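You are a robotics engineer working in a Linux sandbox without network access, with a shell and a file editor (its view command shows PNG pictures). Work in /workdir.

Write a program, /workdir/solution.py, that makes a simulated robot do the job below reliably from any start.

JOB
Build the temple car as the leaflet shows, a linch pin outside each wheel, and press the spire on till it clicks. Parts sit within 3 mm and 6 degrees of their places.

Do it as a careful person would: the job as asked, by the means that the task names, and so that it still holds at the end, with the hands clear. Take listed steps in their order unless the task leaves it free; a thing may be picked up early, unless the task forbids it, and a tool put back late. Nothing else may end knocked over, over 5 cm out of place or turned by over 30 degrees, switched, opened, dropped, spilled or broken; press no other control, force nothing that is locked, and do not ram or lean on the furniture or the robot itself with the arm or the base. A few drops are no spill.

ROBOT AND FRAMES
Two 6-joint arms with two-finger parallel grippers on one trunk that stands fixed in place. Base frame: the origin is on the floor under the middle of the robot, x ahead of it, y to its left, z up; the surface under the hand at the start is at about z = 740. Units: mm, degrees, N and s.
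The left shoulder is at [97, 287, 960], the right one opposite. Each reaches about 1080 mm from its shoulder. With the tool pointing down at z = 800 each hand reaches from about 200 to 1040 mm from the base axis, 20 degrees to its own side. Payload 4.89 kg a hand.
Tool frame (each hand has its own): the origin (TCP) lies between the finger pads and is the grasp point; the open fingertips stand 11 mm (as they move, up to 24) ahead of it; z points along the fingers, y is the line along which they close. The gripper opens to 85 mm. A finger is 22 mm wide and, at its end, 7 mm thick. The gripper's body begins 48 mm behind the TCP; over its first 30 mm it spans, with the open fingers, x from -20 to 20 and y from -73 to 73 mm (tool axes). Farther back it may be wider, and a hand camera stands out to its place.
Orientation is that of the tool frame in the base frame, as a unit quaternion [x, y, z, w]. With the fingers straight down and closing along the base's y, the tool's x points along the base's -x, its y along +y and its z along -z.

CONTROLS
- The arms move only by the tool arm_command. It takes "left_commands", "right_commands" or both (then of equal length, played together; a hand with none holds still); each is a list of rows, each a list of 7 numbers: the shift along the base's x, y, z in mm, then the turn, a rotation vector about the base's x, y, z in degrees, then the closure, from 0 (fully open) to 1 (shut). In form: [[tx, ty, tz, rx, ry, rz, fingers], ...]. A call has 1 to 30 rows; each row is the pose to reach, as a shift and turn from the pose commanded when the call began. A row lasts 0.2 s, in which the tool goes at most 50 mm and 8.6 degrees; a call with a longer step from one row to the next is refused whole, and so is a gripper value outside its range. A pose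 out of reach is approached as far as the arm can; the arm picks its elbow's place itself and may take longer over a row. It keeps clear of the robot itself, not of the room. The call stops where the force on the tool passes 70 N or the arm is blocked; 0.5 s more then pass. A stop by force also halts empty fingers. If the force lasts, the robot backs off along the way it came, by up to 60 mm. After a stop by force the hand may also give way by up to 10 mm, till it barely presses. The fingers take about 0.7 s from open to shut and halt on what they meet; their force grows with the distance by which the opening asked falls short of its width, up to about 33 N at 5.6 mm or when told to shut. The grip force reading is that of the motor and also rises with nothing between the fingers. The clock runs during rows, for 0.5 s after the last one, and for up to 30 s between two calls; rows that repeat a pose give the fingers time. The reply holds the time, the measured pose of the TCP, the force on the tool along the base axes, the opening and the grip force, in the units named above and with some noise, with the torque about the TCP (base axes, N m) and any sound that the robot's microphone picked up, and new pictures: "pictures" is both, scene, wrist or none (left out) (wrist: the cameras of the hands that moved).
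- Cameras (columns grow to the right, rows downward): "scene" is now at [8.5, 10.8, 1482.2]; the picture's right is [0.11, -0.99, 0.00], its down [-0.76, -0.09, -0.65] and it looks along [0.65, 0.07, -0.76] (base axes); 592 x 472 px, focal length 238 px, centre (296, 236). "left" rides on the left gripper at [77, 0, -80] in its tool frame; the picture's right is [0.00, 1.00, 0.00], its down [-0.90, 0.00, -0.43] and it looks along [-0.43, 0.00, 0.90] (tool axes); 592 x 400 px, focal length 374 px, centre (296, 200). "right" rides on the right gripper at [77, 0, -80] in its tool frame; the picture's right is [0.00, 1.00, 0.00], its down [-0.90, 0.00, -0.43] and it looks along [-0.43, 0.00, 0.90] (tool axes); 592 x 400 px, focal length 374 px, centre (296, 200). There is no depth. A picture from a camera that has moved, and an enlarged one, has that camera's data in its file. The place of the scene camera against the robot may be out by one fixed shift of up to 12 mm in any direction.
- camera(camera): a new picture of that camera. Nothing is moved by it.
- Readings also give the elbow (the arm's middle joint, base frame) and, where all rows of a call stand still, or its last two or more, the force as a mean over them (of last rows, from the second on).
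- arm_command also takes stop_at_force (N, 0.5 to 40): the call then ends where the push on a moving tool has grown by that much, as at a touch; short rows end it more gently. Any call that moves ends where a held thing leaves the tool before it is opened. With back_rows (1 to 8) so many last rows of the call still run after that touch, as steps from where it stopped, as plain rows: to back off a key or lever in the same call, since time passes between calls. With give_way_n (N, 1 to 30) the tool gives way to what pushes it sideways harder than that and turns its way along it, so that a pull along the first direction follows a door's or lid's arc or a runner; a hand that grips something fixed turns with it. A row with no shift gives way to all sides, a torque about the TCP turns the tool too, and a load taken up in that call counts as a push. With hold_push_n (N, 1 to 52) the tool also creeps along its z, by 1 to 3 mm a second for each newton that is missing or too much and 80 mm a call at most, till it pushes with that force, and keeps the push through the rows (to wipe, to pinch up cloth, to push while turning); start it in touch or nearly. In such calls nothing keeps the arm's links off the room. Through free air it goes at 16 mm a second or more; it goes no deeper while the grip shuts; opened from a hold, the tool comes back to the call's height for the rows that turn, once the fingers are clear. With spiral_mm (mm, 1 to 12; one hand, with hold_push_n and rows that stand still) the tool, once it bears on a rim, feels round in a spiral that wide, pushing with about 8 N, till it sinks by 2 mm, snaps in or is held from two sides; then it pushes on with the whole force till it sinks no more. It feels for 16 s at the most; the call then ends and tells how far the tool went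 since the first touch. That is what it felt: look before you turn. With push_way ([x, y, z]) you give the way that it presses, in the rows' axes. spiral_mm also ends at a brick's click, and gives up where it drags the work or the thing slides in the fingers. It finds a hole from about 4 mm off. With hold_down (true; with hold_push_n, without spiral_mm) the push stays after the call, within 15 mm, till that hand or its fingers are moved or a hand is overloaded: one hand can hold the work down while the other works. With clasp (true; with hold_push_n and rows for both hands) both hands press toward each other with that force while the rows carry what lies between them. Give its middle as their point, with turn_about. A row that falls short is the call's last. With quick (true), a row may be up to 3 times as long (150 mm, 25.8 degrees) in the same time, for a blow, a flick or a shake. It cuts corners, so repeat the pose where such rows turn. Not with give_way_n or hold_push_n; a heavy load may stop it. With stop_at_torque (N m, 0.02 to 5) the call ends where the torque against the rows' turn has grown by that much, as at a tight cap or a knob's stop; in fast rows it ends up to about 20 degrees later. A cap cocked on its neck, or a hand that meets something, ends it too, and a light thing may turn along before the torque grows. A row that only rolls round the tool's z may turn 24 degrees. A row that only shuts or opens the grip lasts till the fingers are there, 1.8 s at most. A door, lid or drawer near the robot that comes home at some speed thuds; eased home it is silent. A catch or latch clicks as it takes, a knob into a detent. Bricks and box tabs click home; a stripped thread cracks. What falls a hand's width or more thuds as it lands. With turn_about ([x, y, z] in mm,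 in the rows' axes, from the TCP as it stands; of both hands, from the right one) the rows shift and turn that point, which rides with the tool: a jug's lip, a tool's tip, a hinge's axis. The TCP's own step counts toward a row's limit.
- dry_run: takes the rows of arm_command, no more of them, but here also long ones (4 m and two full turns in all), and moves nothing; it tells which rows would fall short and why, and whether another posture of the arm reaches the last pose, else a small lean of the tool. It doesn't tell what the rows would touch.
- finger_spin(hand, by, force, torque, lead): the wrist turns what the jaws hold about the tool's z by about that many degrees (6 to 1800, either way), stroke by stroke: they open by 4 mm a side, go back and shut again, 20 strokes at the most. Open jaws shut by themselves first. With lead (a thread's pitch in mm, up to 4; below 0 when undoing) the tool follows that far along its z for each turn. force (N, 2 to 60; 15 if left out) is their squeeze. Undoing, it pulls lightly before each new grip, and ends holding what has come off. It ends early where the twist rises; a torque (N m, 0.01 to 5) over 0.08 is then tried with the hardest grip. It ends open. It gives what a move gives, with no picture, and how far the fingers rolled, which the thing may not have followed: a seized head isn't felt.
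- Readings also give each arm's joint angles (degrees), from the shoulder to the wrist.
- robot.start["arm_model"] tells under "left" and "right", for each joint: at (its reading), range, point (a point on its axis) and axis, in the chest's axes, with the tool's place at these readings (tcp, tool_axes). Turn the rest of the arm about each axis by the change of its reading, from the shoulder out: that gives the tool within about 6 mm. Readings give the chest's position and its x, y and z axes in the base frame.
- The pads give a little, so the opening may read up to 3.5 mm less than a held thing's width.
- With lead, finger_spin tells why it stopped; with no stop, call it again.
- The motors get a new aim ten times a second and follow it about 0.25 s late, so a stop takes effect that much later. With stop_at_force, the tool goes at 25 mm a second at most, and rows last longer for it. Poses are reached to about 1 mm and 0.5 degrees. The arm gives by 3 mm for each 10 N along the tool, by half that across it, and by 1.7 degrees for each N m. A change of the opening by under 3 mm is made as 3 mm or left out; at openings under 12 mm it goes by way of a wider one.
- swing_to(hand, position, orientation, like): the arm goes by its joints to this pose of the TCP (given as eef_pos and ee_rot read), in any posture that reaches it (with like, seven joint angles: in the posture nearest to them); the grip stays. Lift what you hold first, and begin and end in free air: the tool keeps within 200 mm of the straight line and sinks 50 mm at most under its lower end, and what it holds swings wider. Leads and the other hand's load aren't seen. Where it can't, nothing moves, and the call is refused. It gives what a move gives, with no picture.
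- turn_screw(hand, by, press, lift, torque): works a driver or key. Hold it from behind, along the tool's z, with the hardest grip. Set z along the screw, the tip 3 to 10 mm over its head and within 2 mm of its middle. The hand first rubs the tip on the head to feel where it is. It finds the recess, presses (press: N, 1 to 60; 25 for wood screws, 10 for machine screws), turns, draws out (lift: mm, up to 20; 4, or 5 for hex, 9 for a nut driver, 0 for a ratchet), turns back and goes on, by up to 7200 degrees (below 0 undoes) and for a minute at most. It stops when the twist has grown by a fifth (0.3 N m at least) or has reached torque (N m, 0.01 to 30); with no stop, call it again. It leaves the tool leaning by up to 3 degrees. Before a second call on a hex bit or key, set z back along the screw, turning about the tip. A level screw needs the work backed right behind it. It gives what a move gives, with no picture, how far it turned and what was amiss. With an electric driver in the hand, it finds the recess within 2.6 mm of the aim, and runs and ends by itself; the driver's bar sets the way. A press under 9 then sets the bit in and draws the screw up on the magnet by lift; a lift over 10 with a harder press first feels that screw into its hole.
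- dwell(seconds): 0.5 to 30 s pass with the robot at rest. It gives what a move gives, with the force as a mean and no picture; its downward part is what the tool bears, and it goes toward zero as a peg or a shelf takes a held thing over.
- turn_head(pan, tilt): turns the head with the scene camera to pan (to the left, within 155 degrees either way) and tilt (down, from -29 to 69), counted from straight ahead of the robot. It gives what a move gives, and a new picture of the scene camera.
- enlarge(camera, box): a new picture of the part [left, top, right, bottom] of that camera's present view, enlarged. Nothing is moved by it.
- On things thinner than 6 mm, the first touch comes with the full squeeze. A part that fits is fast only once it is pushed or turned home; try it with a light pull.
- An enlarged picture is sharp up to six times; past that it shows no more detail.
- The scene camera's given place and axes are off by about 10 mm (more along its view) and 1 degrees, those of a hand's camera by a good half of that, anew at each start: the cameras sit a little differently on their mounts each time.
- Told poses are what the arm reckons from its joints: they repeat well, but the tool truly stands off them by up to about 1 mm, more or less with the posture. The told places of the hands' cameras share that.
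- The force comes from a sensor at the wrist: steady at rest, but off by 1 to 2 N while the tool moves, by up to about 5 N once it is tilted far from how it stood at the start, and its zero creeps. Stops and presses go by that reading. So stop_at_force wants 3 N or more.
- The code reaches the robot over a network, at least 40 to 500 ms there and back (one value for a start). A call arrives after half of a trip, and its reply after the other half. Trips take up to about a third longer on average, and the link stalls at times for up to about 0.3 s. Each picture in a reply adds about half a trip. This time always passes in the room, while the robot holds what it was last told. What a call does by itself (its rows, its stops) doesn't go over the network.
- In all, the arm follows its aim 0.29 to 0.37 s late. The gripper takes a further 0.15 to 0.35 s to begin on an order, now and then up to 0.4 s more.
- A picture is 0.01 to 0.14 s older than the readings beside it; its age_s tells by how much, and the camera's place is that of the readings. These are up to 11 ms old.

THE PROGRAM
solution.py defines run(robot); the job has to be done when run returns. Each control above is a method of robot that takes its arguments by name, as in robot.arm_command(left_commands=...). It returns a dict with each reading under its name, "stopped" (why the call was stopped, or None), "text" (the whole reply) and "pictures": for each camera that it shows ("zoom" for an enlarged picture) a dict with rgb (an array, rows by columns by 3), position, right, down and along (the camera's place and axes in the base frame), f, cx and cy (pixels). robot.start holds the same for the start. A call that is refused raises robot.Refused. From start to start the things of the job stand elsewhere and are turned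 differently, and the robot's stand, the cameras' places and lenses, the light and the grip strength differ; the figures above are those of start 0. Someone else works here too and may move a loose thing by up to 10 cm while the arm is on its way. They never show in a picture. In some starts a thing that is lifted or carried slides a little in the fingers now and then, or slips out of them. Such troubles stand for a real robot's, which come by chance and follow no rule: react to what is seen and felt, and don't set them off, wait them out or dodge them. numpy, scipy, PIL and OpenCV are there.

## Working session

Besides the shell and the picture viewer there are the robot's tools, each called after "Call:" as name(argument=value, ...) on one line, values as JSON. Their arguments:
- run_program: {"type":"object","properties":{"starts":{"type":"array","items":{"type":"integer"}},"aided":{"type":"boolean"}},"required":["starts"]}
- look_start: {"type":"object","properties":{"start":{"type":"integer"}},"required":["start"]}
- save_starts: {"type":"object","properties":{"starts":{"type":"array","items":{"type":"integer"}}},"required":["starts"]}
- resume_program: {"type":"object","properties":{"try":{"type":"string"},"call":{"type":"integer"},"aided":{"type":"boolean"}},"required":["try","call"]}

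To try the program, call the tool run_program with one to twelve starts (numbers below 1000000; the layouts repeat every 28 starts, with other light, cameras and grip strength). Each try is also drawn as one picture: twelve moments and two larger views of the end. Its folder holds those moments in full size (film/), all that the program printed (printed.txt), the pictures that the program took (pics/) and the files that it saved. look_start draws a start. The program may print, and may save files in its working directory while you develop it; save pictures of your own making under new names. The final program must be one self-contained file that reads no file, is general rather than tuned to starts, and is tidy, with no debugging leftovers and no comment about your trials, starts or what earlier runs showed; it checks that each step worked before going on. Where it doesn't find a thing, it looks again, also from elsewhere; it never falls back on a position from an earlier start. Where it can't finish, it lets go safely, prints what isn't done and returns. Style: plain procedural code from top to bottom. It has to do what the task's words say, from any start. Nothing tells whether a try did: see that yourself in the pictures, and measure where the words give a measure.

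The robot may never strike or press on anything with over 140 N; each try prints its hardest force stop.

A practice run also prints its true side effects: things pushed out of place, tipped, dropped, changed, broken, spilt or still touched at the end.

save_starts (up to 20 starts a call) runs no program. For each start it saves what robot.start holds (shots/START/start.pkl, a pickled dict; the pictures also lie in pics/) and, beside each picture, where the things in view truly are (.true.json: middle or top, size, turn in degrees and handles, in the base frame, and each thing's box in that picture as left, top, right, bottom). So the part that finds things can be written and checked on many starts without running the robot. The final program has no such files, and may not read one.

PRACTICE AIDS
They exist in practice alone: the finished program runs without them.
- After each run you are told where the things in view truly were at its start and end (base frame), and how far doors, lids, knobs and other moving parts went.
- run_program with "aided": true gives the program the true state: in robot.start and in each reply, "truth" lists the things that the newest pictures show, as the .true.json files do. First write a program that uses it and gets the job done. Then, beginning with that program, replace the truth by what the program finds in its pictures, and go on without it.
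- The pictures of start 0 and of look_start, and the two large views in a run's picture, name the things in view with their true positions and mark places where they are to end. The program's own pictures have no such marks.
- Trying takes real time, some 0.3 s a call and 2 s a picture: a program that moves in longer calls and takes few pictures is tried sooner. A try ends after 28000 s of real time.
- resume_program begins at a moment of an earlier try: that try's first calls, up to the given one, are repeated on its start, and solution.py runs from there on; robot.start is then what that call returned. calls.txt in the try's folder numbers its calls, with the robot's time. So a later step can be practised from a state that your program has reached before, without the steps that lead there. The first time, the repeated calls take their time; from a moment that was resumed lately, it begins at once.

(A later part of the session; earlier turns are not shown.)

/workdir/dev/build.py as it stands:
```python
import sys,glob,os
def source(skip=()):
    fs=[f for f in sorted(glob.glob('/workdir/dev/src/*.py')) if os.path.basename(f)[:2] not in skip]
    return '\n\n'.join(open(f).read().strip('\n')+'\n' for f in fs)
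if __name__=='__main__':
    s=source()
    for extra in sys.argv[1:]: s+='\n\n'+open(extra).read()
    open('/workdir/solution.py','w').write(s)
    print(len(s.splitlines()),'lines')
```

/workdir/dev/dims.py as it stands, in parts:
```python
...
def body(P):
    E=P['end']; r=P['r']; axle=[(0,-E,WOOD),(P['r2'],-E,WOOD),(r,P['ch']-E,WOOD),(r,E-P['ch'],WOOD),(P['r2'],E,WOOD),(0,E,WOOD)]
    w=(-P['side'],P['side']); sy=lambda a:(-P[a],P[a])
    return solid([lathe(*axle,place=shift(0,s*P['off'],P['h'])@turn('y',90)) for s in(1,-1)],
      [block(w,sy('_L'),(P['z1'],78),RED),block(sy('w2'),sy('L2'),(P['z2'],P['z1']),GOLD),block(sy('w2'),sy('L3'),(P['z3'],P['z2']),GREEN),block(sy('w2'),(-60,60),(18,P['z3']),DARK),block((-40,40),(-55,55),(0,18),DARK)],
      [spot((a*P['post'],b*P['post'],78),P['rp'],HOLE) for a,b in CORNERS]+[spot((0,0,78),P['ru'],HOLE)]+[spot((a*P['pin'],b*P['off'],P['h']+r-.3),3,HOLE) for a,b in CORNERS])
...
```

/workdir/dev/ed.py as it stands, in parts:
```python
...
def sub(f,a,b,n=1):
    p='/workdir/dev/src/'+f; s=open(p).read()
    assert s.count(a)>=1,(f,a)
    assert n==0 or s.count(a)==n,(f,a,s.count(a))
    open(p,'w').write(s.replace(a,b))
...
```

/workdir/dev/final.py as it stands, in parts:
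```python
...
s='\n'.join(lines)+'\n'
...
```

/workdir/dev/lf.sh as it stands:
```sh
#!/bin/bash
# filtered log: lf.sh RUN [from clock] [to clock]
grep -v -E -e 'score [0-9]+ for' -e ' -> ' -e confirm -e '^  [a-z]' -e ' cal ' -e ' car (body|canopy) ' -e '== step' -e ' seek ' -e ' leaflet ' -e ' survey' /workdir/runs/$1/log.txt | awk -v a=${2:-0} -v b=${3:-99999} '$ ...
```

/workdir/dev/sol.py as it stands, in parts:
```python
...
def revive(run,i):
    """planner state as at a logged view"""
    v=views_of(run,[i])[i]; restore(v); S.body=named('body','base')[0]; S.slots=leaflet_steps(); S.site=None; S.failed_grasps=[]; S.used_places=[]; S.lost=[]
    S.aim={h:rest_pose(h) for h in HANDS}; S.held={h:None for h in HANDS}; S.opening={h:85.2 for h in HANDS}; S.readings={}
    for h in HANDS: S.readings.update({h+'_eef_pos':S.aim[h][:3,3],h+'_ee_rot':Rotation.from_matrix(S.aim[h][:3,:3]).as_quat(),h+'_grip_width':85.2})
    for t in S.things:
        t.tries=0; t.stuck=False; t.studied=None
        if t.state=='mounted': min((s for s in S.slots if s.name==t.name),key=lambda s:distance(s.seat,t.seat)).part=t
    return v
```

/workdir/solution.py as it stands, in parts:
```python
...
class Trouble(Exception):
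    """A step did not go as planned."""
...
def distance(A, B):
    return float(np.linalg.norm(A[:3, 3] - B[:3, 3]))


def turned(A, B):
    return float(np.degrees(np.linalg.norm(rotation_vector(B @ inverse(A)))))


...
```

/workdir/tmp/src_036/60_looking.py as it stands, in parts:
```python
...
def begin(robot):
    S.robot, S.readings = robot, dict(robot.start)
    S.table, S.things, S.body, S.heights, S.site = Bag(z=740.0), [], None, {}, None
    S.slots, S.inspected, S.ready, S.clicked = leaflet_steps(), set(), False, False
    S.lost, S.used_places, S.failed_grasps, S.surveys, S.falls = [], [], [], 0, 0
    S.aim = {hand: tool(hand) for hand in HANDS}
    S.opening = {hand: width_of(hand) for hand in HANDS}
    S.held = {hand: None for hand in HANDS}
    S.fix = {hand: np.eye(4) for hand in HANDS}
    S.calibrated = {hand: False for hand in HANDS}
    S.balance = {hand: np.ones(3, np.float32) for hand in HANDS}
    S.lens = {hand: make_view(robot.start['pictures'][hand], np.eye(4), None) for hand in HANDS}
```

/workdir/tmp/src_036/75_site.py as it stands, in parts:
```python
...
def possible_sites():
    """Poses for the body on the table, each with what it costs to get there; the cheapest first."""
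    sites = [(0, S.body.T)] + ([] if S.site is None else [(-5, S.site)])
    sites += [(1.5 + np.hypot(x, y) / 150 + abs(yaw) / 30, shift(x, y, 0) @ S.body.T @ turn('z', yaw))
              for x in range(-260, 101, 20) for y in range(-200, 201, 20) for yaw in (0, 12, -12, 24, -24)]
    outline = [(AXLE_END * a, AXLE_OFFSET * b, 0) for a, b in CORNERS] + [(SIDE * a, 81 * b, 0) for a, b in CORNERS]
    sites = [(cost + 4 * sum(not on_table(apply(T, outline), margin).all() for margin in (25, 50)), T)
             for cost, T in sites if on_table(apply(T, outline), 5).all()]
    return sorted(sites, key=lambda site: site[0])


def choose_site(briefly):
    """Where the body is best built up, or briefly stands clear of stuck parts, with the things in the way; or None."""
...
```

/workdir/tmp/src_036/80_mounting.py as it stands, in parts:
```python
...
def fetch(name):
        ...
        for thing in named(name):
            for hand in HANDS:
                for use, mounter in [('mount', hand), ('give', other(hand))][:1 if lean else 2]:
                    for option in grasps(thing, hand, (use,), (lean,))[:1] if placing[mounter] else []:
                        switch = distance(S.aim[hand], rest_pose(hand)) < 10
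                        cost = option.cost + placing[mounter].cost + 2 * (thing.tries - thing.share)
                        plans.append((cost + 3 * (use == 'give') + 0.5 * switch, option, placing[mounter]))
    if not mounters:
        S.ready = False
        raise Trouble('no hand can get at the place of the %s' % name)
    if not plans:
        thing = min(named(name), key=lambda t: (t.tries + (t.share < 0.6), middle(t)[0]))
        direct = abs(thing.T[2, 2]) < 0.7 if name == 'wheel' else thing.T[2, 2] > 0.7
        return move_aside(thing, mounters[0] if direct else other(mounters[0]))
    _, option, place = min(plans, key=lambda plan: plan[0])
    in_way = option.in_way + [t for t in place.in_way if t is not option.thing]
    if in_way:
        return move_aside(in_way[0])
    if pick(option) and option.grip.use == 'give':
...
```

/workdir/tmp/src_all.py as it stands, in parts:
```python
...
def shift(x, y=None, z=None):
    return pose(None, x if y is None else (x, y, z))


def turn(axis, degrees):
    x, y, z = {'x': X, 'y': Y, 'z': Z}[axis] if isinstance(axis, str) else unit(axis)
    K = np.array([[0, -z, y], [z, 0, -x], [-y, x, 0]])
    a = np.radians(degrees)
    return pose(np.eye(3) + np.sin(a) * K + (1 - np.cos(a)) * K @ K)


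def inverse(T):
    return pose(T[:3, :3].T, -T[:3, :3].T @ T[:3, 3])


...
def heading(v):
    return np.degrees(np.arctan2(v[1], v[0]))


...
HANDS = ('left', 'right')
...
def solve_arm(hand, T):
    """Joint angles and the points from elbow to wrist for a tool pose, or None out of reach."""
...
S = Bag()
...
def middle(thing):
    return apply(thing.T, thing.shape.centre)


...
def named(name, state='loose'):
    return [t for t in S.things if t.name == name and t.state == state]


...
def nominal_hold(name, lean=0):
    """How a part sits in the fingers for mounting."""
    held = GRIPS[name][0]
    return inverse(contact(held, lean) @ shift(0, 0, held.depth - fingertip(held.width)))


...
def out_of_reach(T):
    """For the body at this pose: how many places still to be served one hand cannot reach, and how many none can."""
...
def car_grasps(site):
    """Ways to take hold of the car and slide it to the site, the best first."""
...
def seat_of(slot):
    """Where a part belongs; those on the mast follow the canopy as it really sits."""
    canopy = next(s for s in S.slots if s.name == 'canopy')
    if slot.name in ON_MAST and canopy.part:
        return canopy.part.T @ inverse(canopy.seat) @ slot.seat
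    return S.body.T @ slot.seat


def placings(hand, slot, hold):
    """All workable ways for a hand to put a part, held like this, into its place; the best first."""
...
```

```bash
cd /workdir/dev; W=150 ./lf.sh 036_start53 100 480 | grep -v -E " load |seated|stop:|meeting" | head -40; W=150 ./lf.sh 036_start42 150 215 | grep -v " load " | head -12; W=150 ./lf.sh 036_start46 436 580 | grep -v -E " load |perched|meeting|seated" | head -14
```

```text
 119.4 c47 v22 site (array([0., 0., 0.]), 0.0, np.float64(3.5999999999999996), False, [])
 149.7 c50 v23 pick left wheel [764.9 410.5 768.9] mount gap 29.42 open 68.5 yaw -144.53 slant 0.0
 163.7 c55 v24 TROUBLE stopped in row 6 (left hand): the held thing left the tool; the commanded pose is now the measured one 
 198.0 c69 v30 suspect wheel [826. 263. 757.]
 226.6 c77 v33 perched wheel [825. 273. 763.] tilt 40.8 share 0.95 753 for [847. 978. 975.] of [ 960. 1024. 1063.]
 226.6 c77 v33 perched wheel [825. 273. 763.] tilt 139.16 share 0.94 798 for [861. 930. 960.] of [ 944. 982. 1064.]
 226.6 c77 v33 perched wheel [825. 273. 763.] tilt 139.2 share 0.94 801 for [853. 928. 971.] of [ 938. 984. 1071.]
 226.6 c77 v33 perched wheel [825. 273. 763.] tilt 40.72 share 0.95 757 for [853. 938. 966.] of [ 950. 977. 1054.]
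 226.6 c77 v33 perched wheel [825. 273. 763.] tilt 139.19 share 0.94 799 for [870. 906. 959.] of [ 962. 963. 1040.]
 226.6 c77 v33 perched wheel [825. 273. 763.] tilt 40.76 share 0.95 752 for [868. 929. 973.] of [ 955. 986. 1077.]
 237.6 c79 v34 pick left wheel [640.5 98.5 768.9] mount gap 15.81 open 68.5 yaw -59.72 slant 0.0
 253.4 c85 v36 mount left wheel 2 gap 3.25 yaw -90.78
 261.5 c88 v37 wheel stage False [-0.7 0.09 0.6 ]
 264.1 c89 v37 insert wheel (0.4, 0) out -0.17 at [ 0.06 -0.03] F [ 0.1 -0.1 -0.6]
 279.7 c95 v39 pick left wheel [843. 317.1 768.9] mount gap 8.6 open 68.5 yaw 61.05 slant 0.0
 295.7 c101 v41 mount left wheel 0 gap 3.75 yaw 89.55
 305.1 c104 v42 wheel stage False [-0. -0.71 0.69]
 307.6 c105 v42 insert wheel (0.4, 0) out -0.19 at [-0.33 -0.44] F [ 0.1 0.9 -0.2]
 322.8 c111 v44 pick right wheel [908.3 4.1 768.9] mount gap 15.14 open 68.5 yaw -40.31 slant 12.0
 333.6 c115 v45 put down wheel [625. 40. 768.88]
 362.4 c126 v48 pick left wheel [624.3 45.5 768.9] mount gap 40.0 open 68.5 yaw -179.73 slant 0.0
 378.7 c132 v50 mount left wheel 1 gap 3.14 yaw 89.44
 388.4 c135 v51 wheel stage False [-0.4 0.6 0.51]
 390.9 c136 v51 insert wheel (0.4, 0) out -0.35 at [-0.44 0.26] F [-0.2 0.2 -0.9]
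 395.4 c139 v52 TROUBLE no hand can get at the place of the wheel 
 401.3 c142 v53 site (array([-40., 0., 0.]), 24.000000000000004, np.float64(3.7666666666666666), False, [])
 434.8 c154 v56 slid True False [0.86 1. 0. ] 0.37
 434.8 c154 v56 site (array([-20., 0., 0.]), 0.0, np.float64(1.6333333333333333), False, [])
 457.2 c165 v59 slid True False [1.04 0.1 0. ] 0.5
 457.2 c165 v59 site (array([0., 0., 0.]), 0.0, np.float64(0.0), False, [])
 457.2 c165 v59 move aside wheel [825. 273. 763.] 1
 468.2 c168 v60 pick left wheel [824.9 272.8 763.1] spare gap 2.64 open 68.5 yaw -167.07 slant 28.57
 478.9 c172 v61 put down wheel [940. 280. 768.95]
 165.2 c61 v26 site (array([ 80., -20., 0.]), 12.000000000000004, np.float64(-5.0), False, [])
 173.3 c66 v28 stop: stopped in row 9 (right hand): the force on the tool changed by as much as was asked; the commanded {'right': [0.2, -0.2, 1.1]}
 176.5 c66 v28 TROUBLE the fingers met something on the way to the car 
 181.5 c69 v29 site (array([33.92, 34.52, -0.05]), 13.262988994867682, np.float64(-5.0), False, [])
 204.0 c80 v32 slid True False [-1.58 -0.04 0.05] 0.5
 204.0 c80 v32 site (array([0., 0., 0.]), 0.0, np.float64(1.2), False, [])
 209.5 c82 v33 pick right wheel [605.3 159.4 768.8] mount gap 20.06 open 68.5 yaw -111.67 slant 0.0
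 440.2 c189 v67 stop: stopped in row 7 (left hand): the held thing left the tool; the commanded pose is now the measured o {'left': [-0.2, 0.2, -0.2]}
 442.0 c189 v67 TROUBLE stopped in row 7 (left hand): the held thing left the tool; the commanded pose is now the measured one 
 464.5 c197 v70 pick right pin [ 894. -228.5 745.4] give gap 4.95 open 15.8 yaw -102.85 slant 0.0
 505.4 c214 v75 mount left pin 5 gap 3.08 yaw 177.62
 514.1 c217 v76 insert pin (0, 0) out 0.08 at [-0.41 -0.36] F [ 0.6 -0.1 0. ]
 517.9 c220 v77 move aside pin [714. 93. 745.] 2
 543.9 c230 v81 study wheel rack [683.7 100.6 744.5] moved [-0.2 0.1 -0. ] share 0.92 262
 543.9 c230 v81 study pin [714.3 93.3 745.4] moved [-0.2 -0.1 0. ] share 0.81 221
 543.9 c230 v81 studied pin [714.2 93.4 747.1] tilt 95.78 0.91 True
 543.9 c230 v81 move aside pin [714. 93. 747.] 2
 564.3 c233 v82 pick right pin [715.4 92.7 747.1] spare gap 8.61 open 23 yaw 135.22 slant 5.78
 574.0 c237 v83 put down pin [732.5 179.89 745.36]
```

```bash
cd /workdir/dev; export OMP_NUM_THREADS=1; cat > /tmp/a.py <<'EOF'
from sol import *
np.set_printoptions(precision=1,suppress=True,linewidth=200)
for k in (22,52):
    v=revive('036_start53',k); print(k,middle(S.body),heading(S.body.T[:3,0]),out_of_reach(S.body.T))
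    slot=S.slots[3]; seat=seat_of(slot); print(' seat',seat[:3,3])
    for h in HANDS:
        print(' ',h,len(placings(h,slot,nominal_hold('wheel'))))
        for roll in (0,10,-10):
            hold=nominal_hold('wheel'); spin=heading(-seat[2,:3])-heading(inverse(hold)[:3,2])+roll
            T=seat@turn('z',spin)@inverse(hold); out=hold[:3,2]*(slot.stroke+12)
            print('    ',roll,[ (solve_arm(h,P).joints.round().tolist() if solve_arm(h,P) else None) for P in (T,T@shift(out),T@shift(0,0,-60))])
EOF
python3 - < /tmp/a.py
```

```text
22 [779.8  38.6 779.3] 89.39375868435002 (np.int64(3), np.int64(0))
 seat [825.2 -18.4 772.6]
  left 1
     0 [[22.0, 68.0, 36.0, 104.0, 90.0, 111.0], [25.0, 76.0, 19.0, 95.0, 90.0, 114.0], [22.0, 65.0, 32.0, 98.0, 90.0, 111.0]]
     10 [[23.0, 62.0, 51.0, 122.0, 94.0, 112.0], [26.0, 68.0, 40.0, 116.0, 94.0, 115.0], [23.0, 57.0, 51.0, 118.0, 94.0, 112.0]]
     -10 [[21.0, 84.0, 0.0, 75.0, 87.0, 110.0], None, [20.0, 81.0, 0.0, 71.0, 87.0, 109.0]]
  right 1
     0 [[18.0, 63.0, 46.0, 109.0, 90.0, -71.0], [15.0, 59.0, 54.0, 113.0, 90.0, -75.0], [18.0, 60.0, 43.0, 103.0, 90.0, -71.0]]
     10 [[19.0, 59.0, 58.0, 126.0, 93.0, -70.0], [16.0, 55.0, 65.0, 130.0, 93.0, -74.0], [20.0, 53.0, 59.0, 122.0, 93.0, -70.0]]
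     -10 [[17.0, 72.0, 26.0, 89.0, 87.0, -72.0], [14.0, 66.0, 38.0, 94.0, 87.0, -76.0], [17.0, 75.0, 12.0, 77.0, 87.0, -72.0]]
52 [779.4  38.4 778.9] 89.50063283035657 (np.int64(3), np.int64(0))
 seat [824.9 -18.5 772.2]
  left 0
     0 [[22.0, 68.0, 36.0, 104.0, 90.0, 111.0], [25.0, 76.0, 19.0, 95.0, 90.0, 114.0], [22.0, 65.0, 32.0, 98.0, 90.0, 111.0]]
     10 [[23.0, 62.0, 51.0, 122.0, 94.0, 112.0], [26.0, 68.0, 40.0, 116.0, 94.0, 115.0], [23.0, 57.0, 52.0, 118.0, 94.0, 112.0]]
     -10 [[21.0, 85.0, 0.0, 75.0, 87.0, 110.0], None, [20.0, 81.0, 0.0, 71.0, 87.0, 110.0]]
  right 0
     0 [[18.0, 63.0, 46.0, 109.0, 90.0, -71.0], [15.0, 59.0, 54.0, 113.0, 90.0, -75.0], [18.0, 60.0, 43.0, 103.0, 90.0, -71.0]]
     10 [[19.0, 59.0, 58.0, 126.0, 93.0, -70.0], [16.0, 55.0, 65.0, 130.0, 93.0, -74.0], [20.0, 53.0, 59.0, 122.0, 93.0, -70.0]]
     -10 [[17.0, 72.0, 27.0, 89.0, 87.0, -72.0], [14.0, 66.0, 38.0, 94.0, 87.0, -76.0], [17.0, 74.0, 12.0, 77.0, 87.0, -72.0]]
```

```bash
cd /workdir/dev; export OMP_NUM_THREADS=1; cat > /tmp/e.py <<'EOF'
from ed import *
sub('80_mounting.py',"""        S.ready = False
        raise Trouble('no hand can get at""","""        S.ready = False
        S.bad_sites.append(S.body.T)
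        raise Trouble('no hand can get at""")
sub('75_site.py',"""    return sorted(sites, key=lambda site: site[0])
""","""    sites = [(cost + 20 * sum(distance(T, bad) < 35 for bad in S.bad_sites), T) for cost, T in sites]
    return sorted(sites, key=lambda site: site[0])
""")
sub('60_looking.py',"S.lost, S.used_places, S.failed_grasps, S.surveys, S.falls = [], [], [], 0, 0","S.lost, S.used_places, S.failed_grasps, S.bad_sites, S.surveys, S.falls = [], [], [], [], 0, 0")
EOF
python3 - < /tmp/e.py; sed -i "s/S.failed_grasps=\[\];/S.failed_grasps=[]; S.bad_sites=[];/" sol.py
cat > /tmp/a.py <<'EOF'
from sol import *
import time
np.set_printoptions(precision=1,suppress=True,linewidth=200)
for run,k in (('036_start53',22),('036_start53',52),('036_start44',78),('036_start49',135)):
    for bad in (0,1):
        v=revive(run,k); S.things=[t for t in S.things if t.state!='held']; S.bad_sites=[S.body.T]*bad; t0=time.time(); s=choose_site(False)
        print(run,k,bad,s and (s.T[:3,3]-S.body.T[:3,3],round(turned(s.T,S.body.T)),round(s.cost,1),[t.name for t in s.in_way]),round(time.time()-t0))
EOF
python3 - < /tmp/a.py; python3 final.py; wc -l ../solution.py; grep -n -i -E "TRACE|KEEP|start [0-9]|trial run|debug" ../solution.py | head
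```

```text
036_start53 22 0 (array([-40., -40.,   0.]), 0, np.float64(1.9), []) 0
036_start53 22 1 (array([-40., -40.,   0.]), 0, np.float64(1.9), []) 0
036_start53 52 0 None 1
036_start53 52 1 None 1
036_start44 78 0 (array([-40.,  80.,   0.]), 0, np.float64(3.1), ['urn']) 3
036_start44 78 1 (array([-40.,  80.,   0.]), 0, np.float64(3.1), ['urn']) 2
036_start49 135 0 (array([0., 0., 0.]), 0, np.float64(0.0), []) 0
036_start49 135 1 (array([0., 0., 0.]), 0, np.float64(20.0), []) 144
unused local find_leaflet score
unused local seek_car score
UNDEFINED lathe place
shadows match_edges rise
shadows raised rise
shadows touch_deck rise
shadows let_go rise
attributes never read set()
2871 lines
2871 ../solution.py
169:        rays /= np.linalg.norm(rays, axis=1, keepdims=True)
416:    return d / np.linalg.norm(d, axis=1, keepdims=True)
444:    return 1 / np.median(p / p.mean(1, keepdims=True), axis=0)
482:    keep = inside(view, pixels, 4) & (length > 0.015 * view.f / far)
483:    points, pixels, far = points[keep], pixels[keep], far[keep]
484:    normals = along[keep][:, ::-1] * (1, -1) / length[keep, None]
492:    keep = (np.abs(depth.min(0)) < 1.8) & (colour[0] != colour[1])
493:    points, pixels, normals, far, own = points[keep], pixels[keep], normals[keep], far[keep], colour[:, keep]
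494:    owned = np.abs(depth[:, keep]) < 1.8
496:    keep = (depth.min(0) > -5) & (colour[0] != colour[1]) & ((colour == own) | ~owned).all(0)
```

```bash
cd /workdir/dev; export OMP_NUM_THREADS=1; grep -E " (site|leaflet|seek|slid|car body) " ../runs/036_start53/log.txt | sed -e 's/  */ /g' | cut -c1-140 | head -14; cat > /tmp/a.py <<'EOF'
from sol import *
import time
np.set_printoptions(precision=1,suppress=True,linewidth=200)
for k in (22,23,52,53,54):
    v=revive('036_start53',k); L=named('leaflet','fixed')[0]; s=choose_site(False)
    print(k,v.caller[-4:-1],L.T[:3,3],round(heading(L.T[:3,0]),1),middle(S.body),round(heading(S.body.T[:3,0]),2),s and (s.T[:3,3]-S.body.T[:3,3],round(turned(s.T,S.body.T)),round(s.cost,1)), len(car_grasps(shift(-40,-40,0)@S.body.T)))
EOF
python3 - < /tmp/a.py
```

```text
 6.4 c3 v0 leaflet [965. -5. 740.] 2.25 9.8
 13.1 c5 v1 seek [7.5 2.5 0. ] 2.0 0.93
 13.1 c5 v1 car body 0.42 667 moved [-0.84 1.02 0.26] 0.37
 61.2 c25 v8 seek [0. 0. 0.] 0.0 0.93
 61.2 c25 v8 car body 0.97 655 moved [0.74 0.59 1.53] 0.3
 119.4 c47 v22 leaflet [973. -5. 740.] 4.5 15.3
 leaflet [1052. 1. 870.] tilt 31 0.00 
 119.4 c47 v22 site (array([0., 0., 0.]), 0.0, np.float64(3.5999999999999996), False, [])
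 166.0 c57 v25 seek [0. 0. 0.] 0.0 0.92
 166.0 c57 v25 car body 0.98 621 moved [-0.16 -0.2 -0.34] 0.13
 184.6 c64 v28 car body 0.98 601 moved [-0.19 -0.38 -0.25] 0.07
 193.2 c67 v29 car body 0.93 595 moved [-0.01 0.69 -0.35] 0.08
 198.0 c69 v30 car body 0.9 686 moved [-0.2 0.17 -0.01] 0.05
 253.4 c85 v36 car body 0.96 457 moved [-0.08 0.17 -0.18] 0.07
22 ['next_step', 'get_ready', 'survey'] [965.3  -5.3 740. ] 2.2 [779.8  38.6 779.3] 89.39 (array([-40., -40.,   0.]), 0, np.float64(1.9)) 14
23 ['pick', 'look_below', 'look'] [973.3  -5.3 739.9] 4.5 [779.8  38.6 779.3] 89.39 (array([0., 0., 0.]), 0, np.float64(3.6)) 14
52 ['next_step', 'mount', 'look'] [973.3  -5.3 739.9] 4.5 [779.4  38.4 778.9] 89.5 None 14
53 ['sight_body', 'view_of', 'look'] [973.3  -5.3 739.9] 4.5 [779.5  37.8 778.9] 89.58 None 14
54 ['sight_body', 'view_of', 'look'] [973.3  -5.3 739.9] 4.5 [779.1  38.1 778.9] 89.55 (array([-40.,   0.,   0.]), 24, np.float64(3.8)) 14
```

```bash
cd /workdir; ls; ls dev dev/src; wc -l solution.py; cat dev/src/75_site.py
```

```text
dev
mont.py
pics
runs
shots
showtruth.py
solution.py
start0
tmp
dev:
base0.py
base1.py
build.py
dims.py
dims2.py
ed.py
fake.py
final.py
lf.sh
lg.py
mkresume.py
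sol.py
src
sumlog.sh
t1.py
t10.py
t11.py
t12.py
t13.py
t14.py
t15.py
t16.py
t17.py
t18.py
t19.py
t2.py
t20.py
t21.py
t3.py
t4.py
t5.py
t6.py
t7.py
t8.py
t9.py
v.py
x_close.py
x_drop.py
x_gather.py
x_resume.py
x_run.py
x_survey.py
x_trace.py

dev/src:
00_head.py
05_trace.py
10_geometry.py
20_parts.py
30_vision.py
40_arms.py
50_motion.py
55_finding.py
60_looking.py
70_handling.py
75_site.py
80_mounting.py
90_job.py
2871 solution.py
# ---------------------------------------------------------------- room for the work around the body

# Half length, half width and lower height of the room, in the body's axes, that the hands need.
WORK_ROOM = [(121, 70, 0), (121, 99, 18), (130, 128, 72), (215, 72, 112)]
HEIGHTS = (0, 14, 18, 22, 39, 72, 112)


def room_points(half_x, half_y):
    return np.stack(np.meshgrid(np.linspace(-half_x, half_x, int(half_x / 3.5)),
                                np.linspace(-half_y, half_y, int(half_y / 3.5)), [0]), -1).reshape(-1, 3)


def site_points():
    """Where nothing may be put down: around the body, and on its way to the site."""
    site = S.body.T if S.site is None else S.site
    return thinned(np.concatenate([apply(between(S.body.T, site, share), room_points(125, 115))
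                                   for share in np.linspace(0, 1, 8)]), 10)


def occupancy(things, height, cell=3.0):
    """A map of the table with one bit for each thing, set where it stands higher than this."""
    bits = np.zeros((int(1800 / cell), int(2400 / cell)), np.int64)

    def cells(points):
        return ((points[:, :2] + (0, 1200)) / cell).astype(int)

    for k, thing in enumerate(things):
        points = cloud([thing])
        taken = cells(points[points[:, 2] > S.table.z + height])
        for step in np.argwhere(np.ones((3, 3))) - 1:
            bits[tuple((taken + step).T)] |= 1 << k
    return lambda points: int(np.bitwise_or.reduce(bits[tuple(cells(points).T)]))


def out_of_reach(T):
    """For the body at this pose: how many places still to be served one hand cannot reach, and how many none can."""
    groups = [[T @ wheel.seat @ shift(0, 0, out) @ inverse(nominal_hold('wheel')) for out in (-10, wheel.stroke + 30)]
              for wheel, pin in zip(S.slots[:4], S.slots[4:]) if not (wheel.part and pin.part)]
    groups = [[shift(P[:3, 3]) @ downward(heading(P[:3, 0])) for P in group] for group in groups]
    groups += [[shift(apply(T, (x, 0, z))) @ downward(180)] for x, z in ((POST, 200), (-POST, 200), (0, 360))]
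    able = np.array([[all(reaches(hand, P, 3) for P in group) for hand in HANDS] for group in groups])
    return (~able.all(1)).sum(), (~able.any(1)).sum()


def car_grips():
    """Where the car can be taken hold of, in the body's axes: by an axle, or by a wheel that has its pin."""
    grips = []
    for ((a, b), wheel, pin), yaw in product(zip(CORNERS, S.slots, S.slots[4:]), (0, 180)):
        if wheel.part and pin.part:
            places = [(shift(a * 63, 0, 0) @ turn('y', a * lean), 57.5, wheel.part) for lean in (0, 20)]
        else:
            places = [(shift(a * (83 if wheel.part else 72), 0, 0), 14, S.body)]
        for P, width, part in places:
            frame = shift(0, b * AXLE_OFFSET, AXLE_HEIGHT) @ P @ downward(yaw) @ shift(0, 0, 8 - fingertip(width))
            grips.append(Bag(frame=frame, width=width, opening=opening_for(width, 13), part=part))
    return grips


def car_grasps(site):
    """Ways to take hold of the car and slide it to the site, the best first."""
    found, pull = [], site[:3, 3] - S.body.T[:3, 3]
    way = [(B, obstacles(B[:3, 3], car_parts())) for B in straight(S.body.T, site, 25)]
    for held, hand in product(car_grips(), HANDS):
        T, blocks = S.body.T @ held.frame, hand_blocks(held.width, held.opening)
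        nearby = obstacles(T[:3, 3], [held.part])
        option = assess(hand, [T, T @ shift(0, 0, -HOVER)], swept(blocks, -HOVER * Z), nearby, 2)
        steps = [assess(hand, [B @ held.frame, T], blocks, around, 4) for B, around in way] if option else [None]
        if all(steps):
            option.in_way = list(dict.fromkeys(option.in_way + [t for step in steps for t in step.in_way]))
            leading = (T[:3, 3] - S.body.T[:3, 3]) @ pull / (85 * np.linalg.norm(pull) + 1)
            option.cost += 10 * len(option.in_way) - leading
            option.grip = held
            if not any(t.stuck for t in option.in_way):
                found.append(option)
    return sorted(found, key=lambda option: option.cost)


def possible_sites():
    """Poses for the body on the table, each with what it costs to get there; the cheapest first."""
    sites = [(0, S.body.T)] + ([] if S.site is None else [(-5, S.site)])
    sites += [(1.5 + np.hypot(x, y) / 150 + abs(yaw) / 30, shift(x, y, 0) @ S.body.T @ turn('z', yaw))
              for x in range(-260, 101, 20) for y in range(-200, 201, 20) for yaw in (0, 12, -12, 24, -24)]
    outline = [(AXLE_END * a, AXLE_OFFSET * b, 0) for a, b in CORNERS] + [(SIDE * a, 81 * b, 0) for a, b in CORNERS]
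    sites = [(cost + 4 * sum(not on_table(apply(T, outline), margin).all() for margin in (25, 50)), T)
             for cost, T in sites if on_table(apply(T, outline), 5).all()]
    sites = [(cost + 20 * sum(distance(T, bad) < 35 for bad in S.bad_sites), T) for cost, T in sites]
    return sorted(sites, key=lambda site: site[0])


def choose_site(briefly):
    """Where the body is best built up, or briefly stands clear of stuck parts, with the things in the way; or None."""
    things = [t for t in S.things if t.state in ('loose', 'fixed')][:60]
    stuck = sum(1 << k for k, t in enumerate(things) if t.stuck)
    fixed = sum(1 << k for k, t in enumerate(things) if t.state == 'fixed') | stuck
    maps = {z: occupancy(things, z) for z in HEIGHTS}
    car = apply(inverse(S.body.T), cloud(car_parts()))
    levels = np.digitize(car[:, 2] - 3, HEIGHTS[1:])
    own = [(thinned(car[levels == k] * (1, 1, 0), 4), maps[HEIGHTS[k]]) for k in np.unique(levels)]
    work = [(room_points(x, y), maps[z]) for x, y, z in ([(105, 110, 0)] if briefly else WORK_ROOM)]

    def met(T, rooms):
        bits = 0
        for points, lookup in rooms:
            bits |= lookup(apply(T, points))
        return bits

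    def hopeless(bits, cost):
        return bits & fixed or best and cost + bin(bits).count('1') >= best.cost

    best = None
    for cost, T in possible_sites():
        if hopeless(0, cost):
            break
        bits = met(T, work) & (stuck if briefly else -1)
        if hopeless(bits, cost):
            continue
        one_handed, none = (0, 0) if briefly else out_of_reach(T)
        cost += 1.2 * one_handed + 50 * none
        if hopeless(bits, cost):
            continue
        for B in straight(S.body.T, T, 8)[1:]:
            bits |= met(B, own)
        if hopeless(bits, cost):
            continue
        stay = distance(T, S.body.T) < 6 and turned(T, S.body.T) < 3
        for grasp in [None] if stay else car_grasps(T)[:1]:
            in_way = [t for k, t in enumerate(things) if bits >> k & 1 or grasp and t in grasp.in_way]
            if not hopeless(0, cost + len(in_way)):
                best = Bag(T=T, cost=cost + len(in_way), in_way=in_way, grasp=grasp, brief=briefly)
    return best


def slide_body(option, site):
    """Takes hold of the car and slides it over the table to the site."""
    hand, held = option.hand, option.grip
    sight_body(hand)
    T = S.body.T @ held.frame
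    if distance(T, option.T) > 8:
        return
    travel(hand, T @ shift(0, 0, -HOVER), held.opening)
    review(look(hand), T[:3, 3])
    if not [o for o in car_grasps(site) if o.hand == hand and distance(o.T, T) < 1 and not o.in_way]:
        return
    if feel(hand, [T], 5) and distance(tool(hand), T) > 2:
        raise Trouble('the fingers met something on the way to the car')
    set_fingers(hand, 0)
    gripped = abs(width_of(hand) + 1 - held.width) < 3.5
    stopped = gripped and feel(hand, [site @ held.frame], 15)
    place_body(levelled(tool(hand) @ inverse(held.frame)))
    set_fingers(hand, held.opening - 2)
    glide(hand, S.aim[hand] @ shift(0, 0, -HOVER), 15, 0)
    S.inspected.discard('pin')
    sight_body(hand)
    TRACE('slid', gripped, stopped, S.body.T[:3, 3] - site[:3, 3], turned(S.body.T, site))
    if stopped or not gripped:
        raise Trouble('the car did not slide to its site')


def prepare_site():
    """Clears the room around the car, sliding it where racks, leaflet, reach or a stuck part leave too little."""
    for _ in range(16):
        site = choose_site(False) or any(t.stuck for t in S.things) and choose_site(True)
        if not site and not S.slots[0].part and not any(t.stuck for t in S.things):
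            raise Trouble('there is no room on the table to build the car')
        TRACE('site', site and (site.T[:3, 3] - S.body.T[:3, 3], turned(site.T, S.body.T), site.cost, site.brief, [t.name for t in site.in_way]))
        S.site = site.T if site and (site.in_way or site.grasp) else None
        if S.site is None:
            for thing in S.things:
                thing.stuck = False
            if not site or not site.brief:
                return
        elif site.in_way:
            move_aside(min(site.in_way, key=lambda t: (t.tries, -middle(t)[2])))
        else:
            slide_body(site.grasp, site.T)
            if distance(S.body.T, site.T) < 20:
                S.site = None
    raise Trouble('the room around the body could not be cleared')
```

```bash
cd /workdir; cat dev/src/90_job.py; grep -n "bad_sites" dev/src/*.py
```

```text
# ---------------------------------------------------------------- the job

def recover():
    """After a trouble: writes off what has left the fingers, backs off, sets down the rest, and checks the car."""
    if S.held['left'] and S.held['left'] is S.held['right']:
        S.held['left' if holds('right') else 'right'] = None
    for slot in S.slots:
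        if slot.part and slot.part.state == 'held':
            slot.part = None
    for hand in HANDS:
        thing = S.held[hand]
        if thing and not holds(hand):
            S.held[hand] = None
            lose(thing)
    for hand in sorted(HANDS, key=lambda h: S.held[h] is not None):
        if not S.held[hand]:
            S.opening[hand] = max(S.opening[hand], opening_for(width_of(hand), 0))
        if room(hand, S.aim[hand], blocks_of(hand), surroundings(hand)) < 25:
            back = S.aim[hand] @ shift(0, 0, -50)
            feel(hand, [back if reaches(hand, back, -4) else shift(0, 0, 40) @ S.aim[hand]], 12)
    for hand in HANDS:
        if S.held[hand]:
            put_down(hand)
    if all(S.calibrated.values()):
        sight_body(min(HANDS, key=lambda hand: distance(S.aim[hand], S.body.T)))


def get_ready():
    """Finds the body, calibrates both cameras on it, lists the parts and makes room."""
    if not S.body:
        rest_both()
        find_body()
        S.body = named('body')[0]
        S.body.state = 'base'
    first = nearer_hand(middle(S.body))
    for hand in (first, other(first)):
        if not S.calibrated[hand]:
            calibrate(hand)
    if not S.surveys:
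        survey()
    prepare_site()
    S.ready = True


def next_step():
    """Does the next thing that the leaflet asks for. Tells whether the job is done."""
    count = next((k for k, slot in enumerate(S.slots) if not slot.part), len(S.slots))
    name = S.slots[count].name if count < len(S.slots) else None
    roof = [slot for slot in S.slots if slot.part and slot.name in ('canopy', *ON_MAST)]
    TRACE('== step', name)
    if S.lost:
        search_near(S.lost.pop())
    elif not S.ready:
        get_ready()
    elif name is None and not S.clicked:
        press_spire()
    elif name in ('pin', 'canopy', None) and name not in S.inspected:
        inspect([slot for slot in S.slots[:count] if not (roof and slot.name in ('urn', 'pillar'))])
        S.inspected.add(name)
    elif name == 'green tier' and name not in S.inspected:
        for slot in S.slots:
            if slot.name == 'pillar':
                require_part(slot)
        S.inspected.add(name)
    elif name is None:
        return True
    elif roof and S.slots.index(roof[-1]) > count and not S.clicked:
        take_off(roof[-1])
    else:
        fetch(name)
        for hand in HANDS:
            if S.held[hand]:
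                mount(hand)
    return False


def stand_clear():
    """Lets go of whatever is still held, as low as it can, and takes both hands out of the way."""
    for step in (recover, recover, let_go_anywhere, rest_both):
        try:
            step()
        except (Trouble, S.robot.Refused, ValueError) as trouble:
            print('While standing clear:', trouble)


def let_go_anywhere():
    for hand in HANDS:
        if S.held[hand]:
            drop = apply(S.held[hand].T, S.held[hand].shape.skin)[:, 2].min() - S.table.z
            feel(hand, [shift(0, 0, -drop) @ S.aim[hand]], 4)
            let_go(hand, 'loose')


def report():
    missing = ['%s not mounted' % slot.name for slot in S.slots if not slot.part]
    missing += ['%s put in but not seen there' % slot.name for slot in S.slots if slot.part and not slot.seen]
    missing += ['%s not sitting right' % slot.name for slot in S.slots if slot.part and not sits_well(slot)]
    if not S.clicked:
        missing.append('spire not clicked')
    print('Not done: ' + '; '.join(missing) if missing else 'The temple car is built and its spire has clicked.')


def run(robot):
    begin(robot)
    most, idle, setbacks, troubled = 0, 0, 0, False
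    while idle < 30 and setbacks < 9:
        try:
            if troubled:
                recover()
            troubled = False
            if next_step():
                break
        except (Trouble, robot.Refused, ValueError) as trouble:
            TRACE('TROUBLE', trouble, '' if isinstance(trouble, Trouble) else traceback.format_exc())
            print('Setback:', trouble)
            setbacks, troubled = setbacks + 1, True
        idle += 1
        if sum(slot.part is not None for slot in S.slots) > most:
            most, idle, setbacks = most + 1, 0, 0
    if troubled or any(S.held.values()):
        stand_clear()
    else:
        rest_both()
    report()
dev/src/60_looking.py:350:    S.lost, S.used_places, S.failed_grasps, S.bad_sites, S.surveys, S.falls = [], [], [], [], 0, 0
dev/src/75_site.py:86:    sites = [(cost + 20 * sum(distance(T, bad) < 35 for bad in S.bad_sites), T) for cost, T in sites]
dev/src/80_mounting.py:64:        S.bad_sites.append(S.body.T)
```

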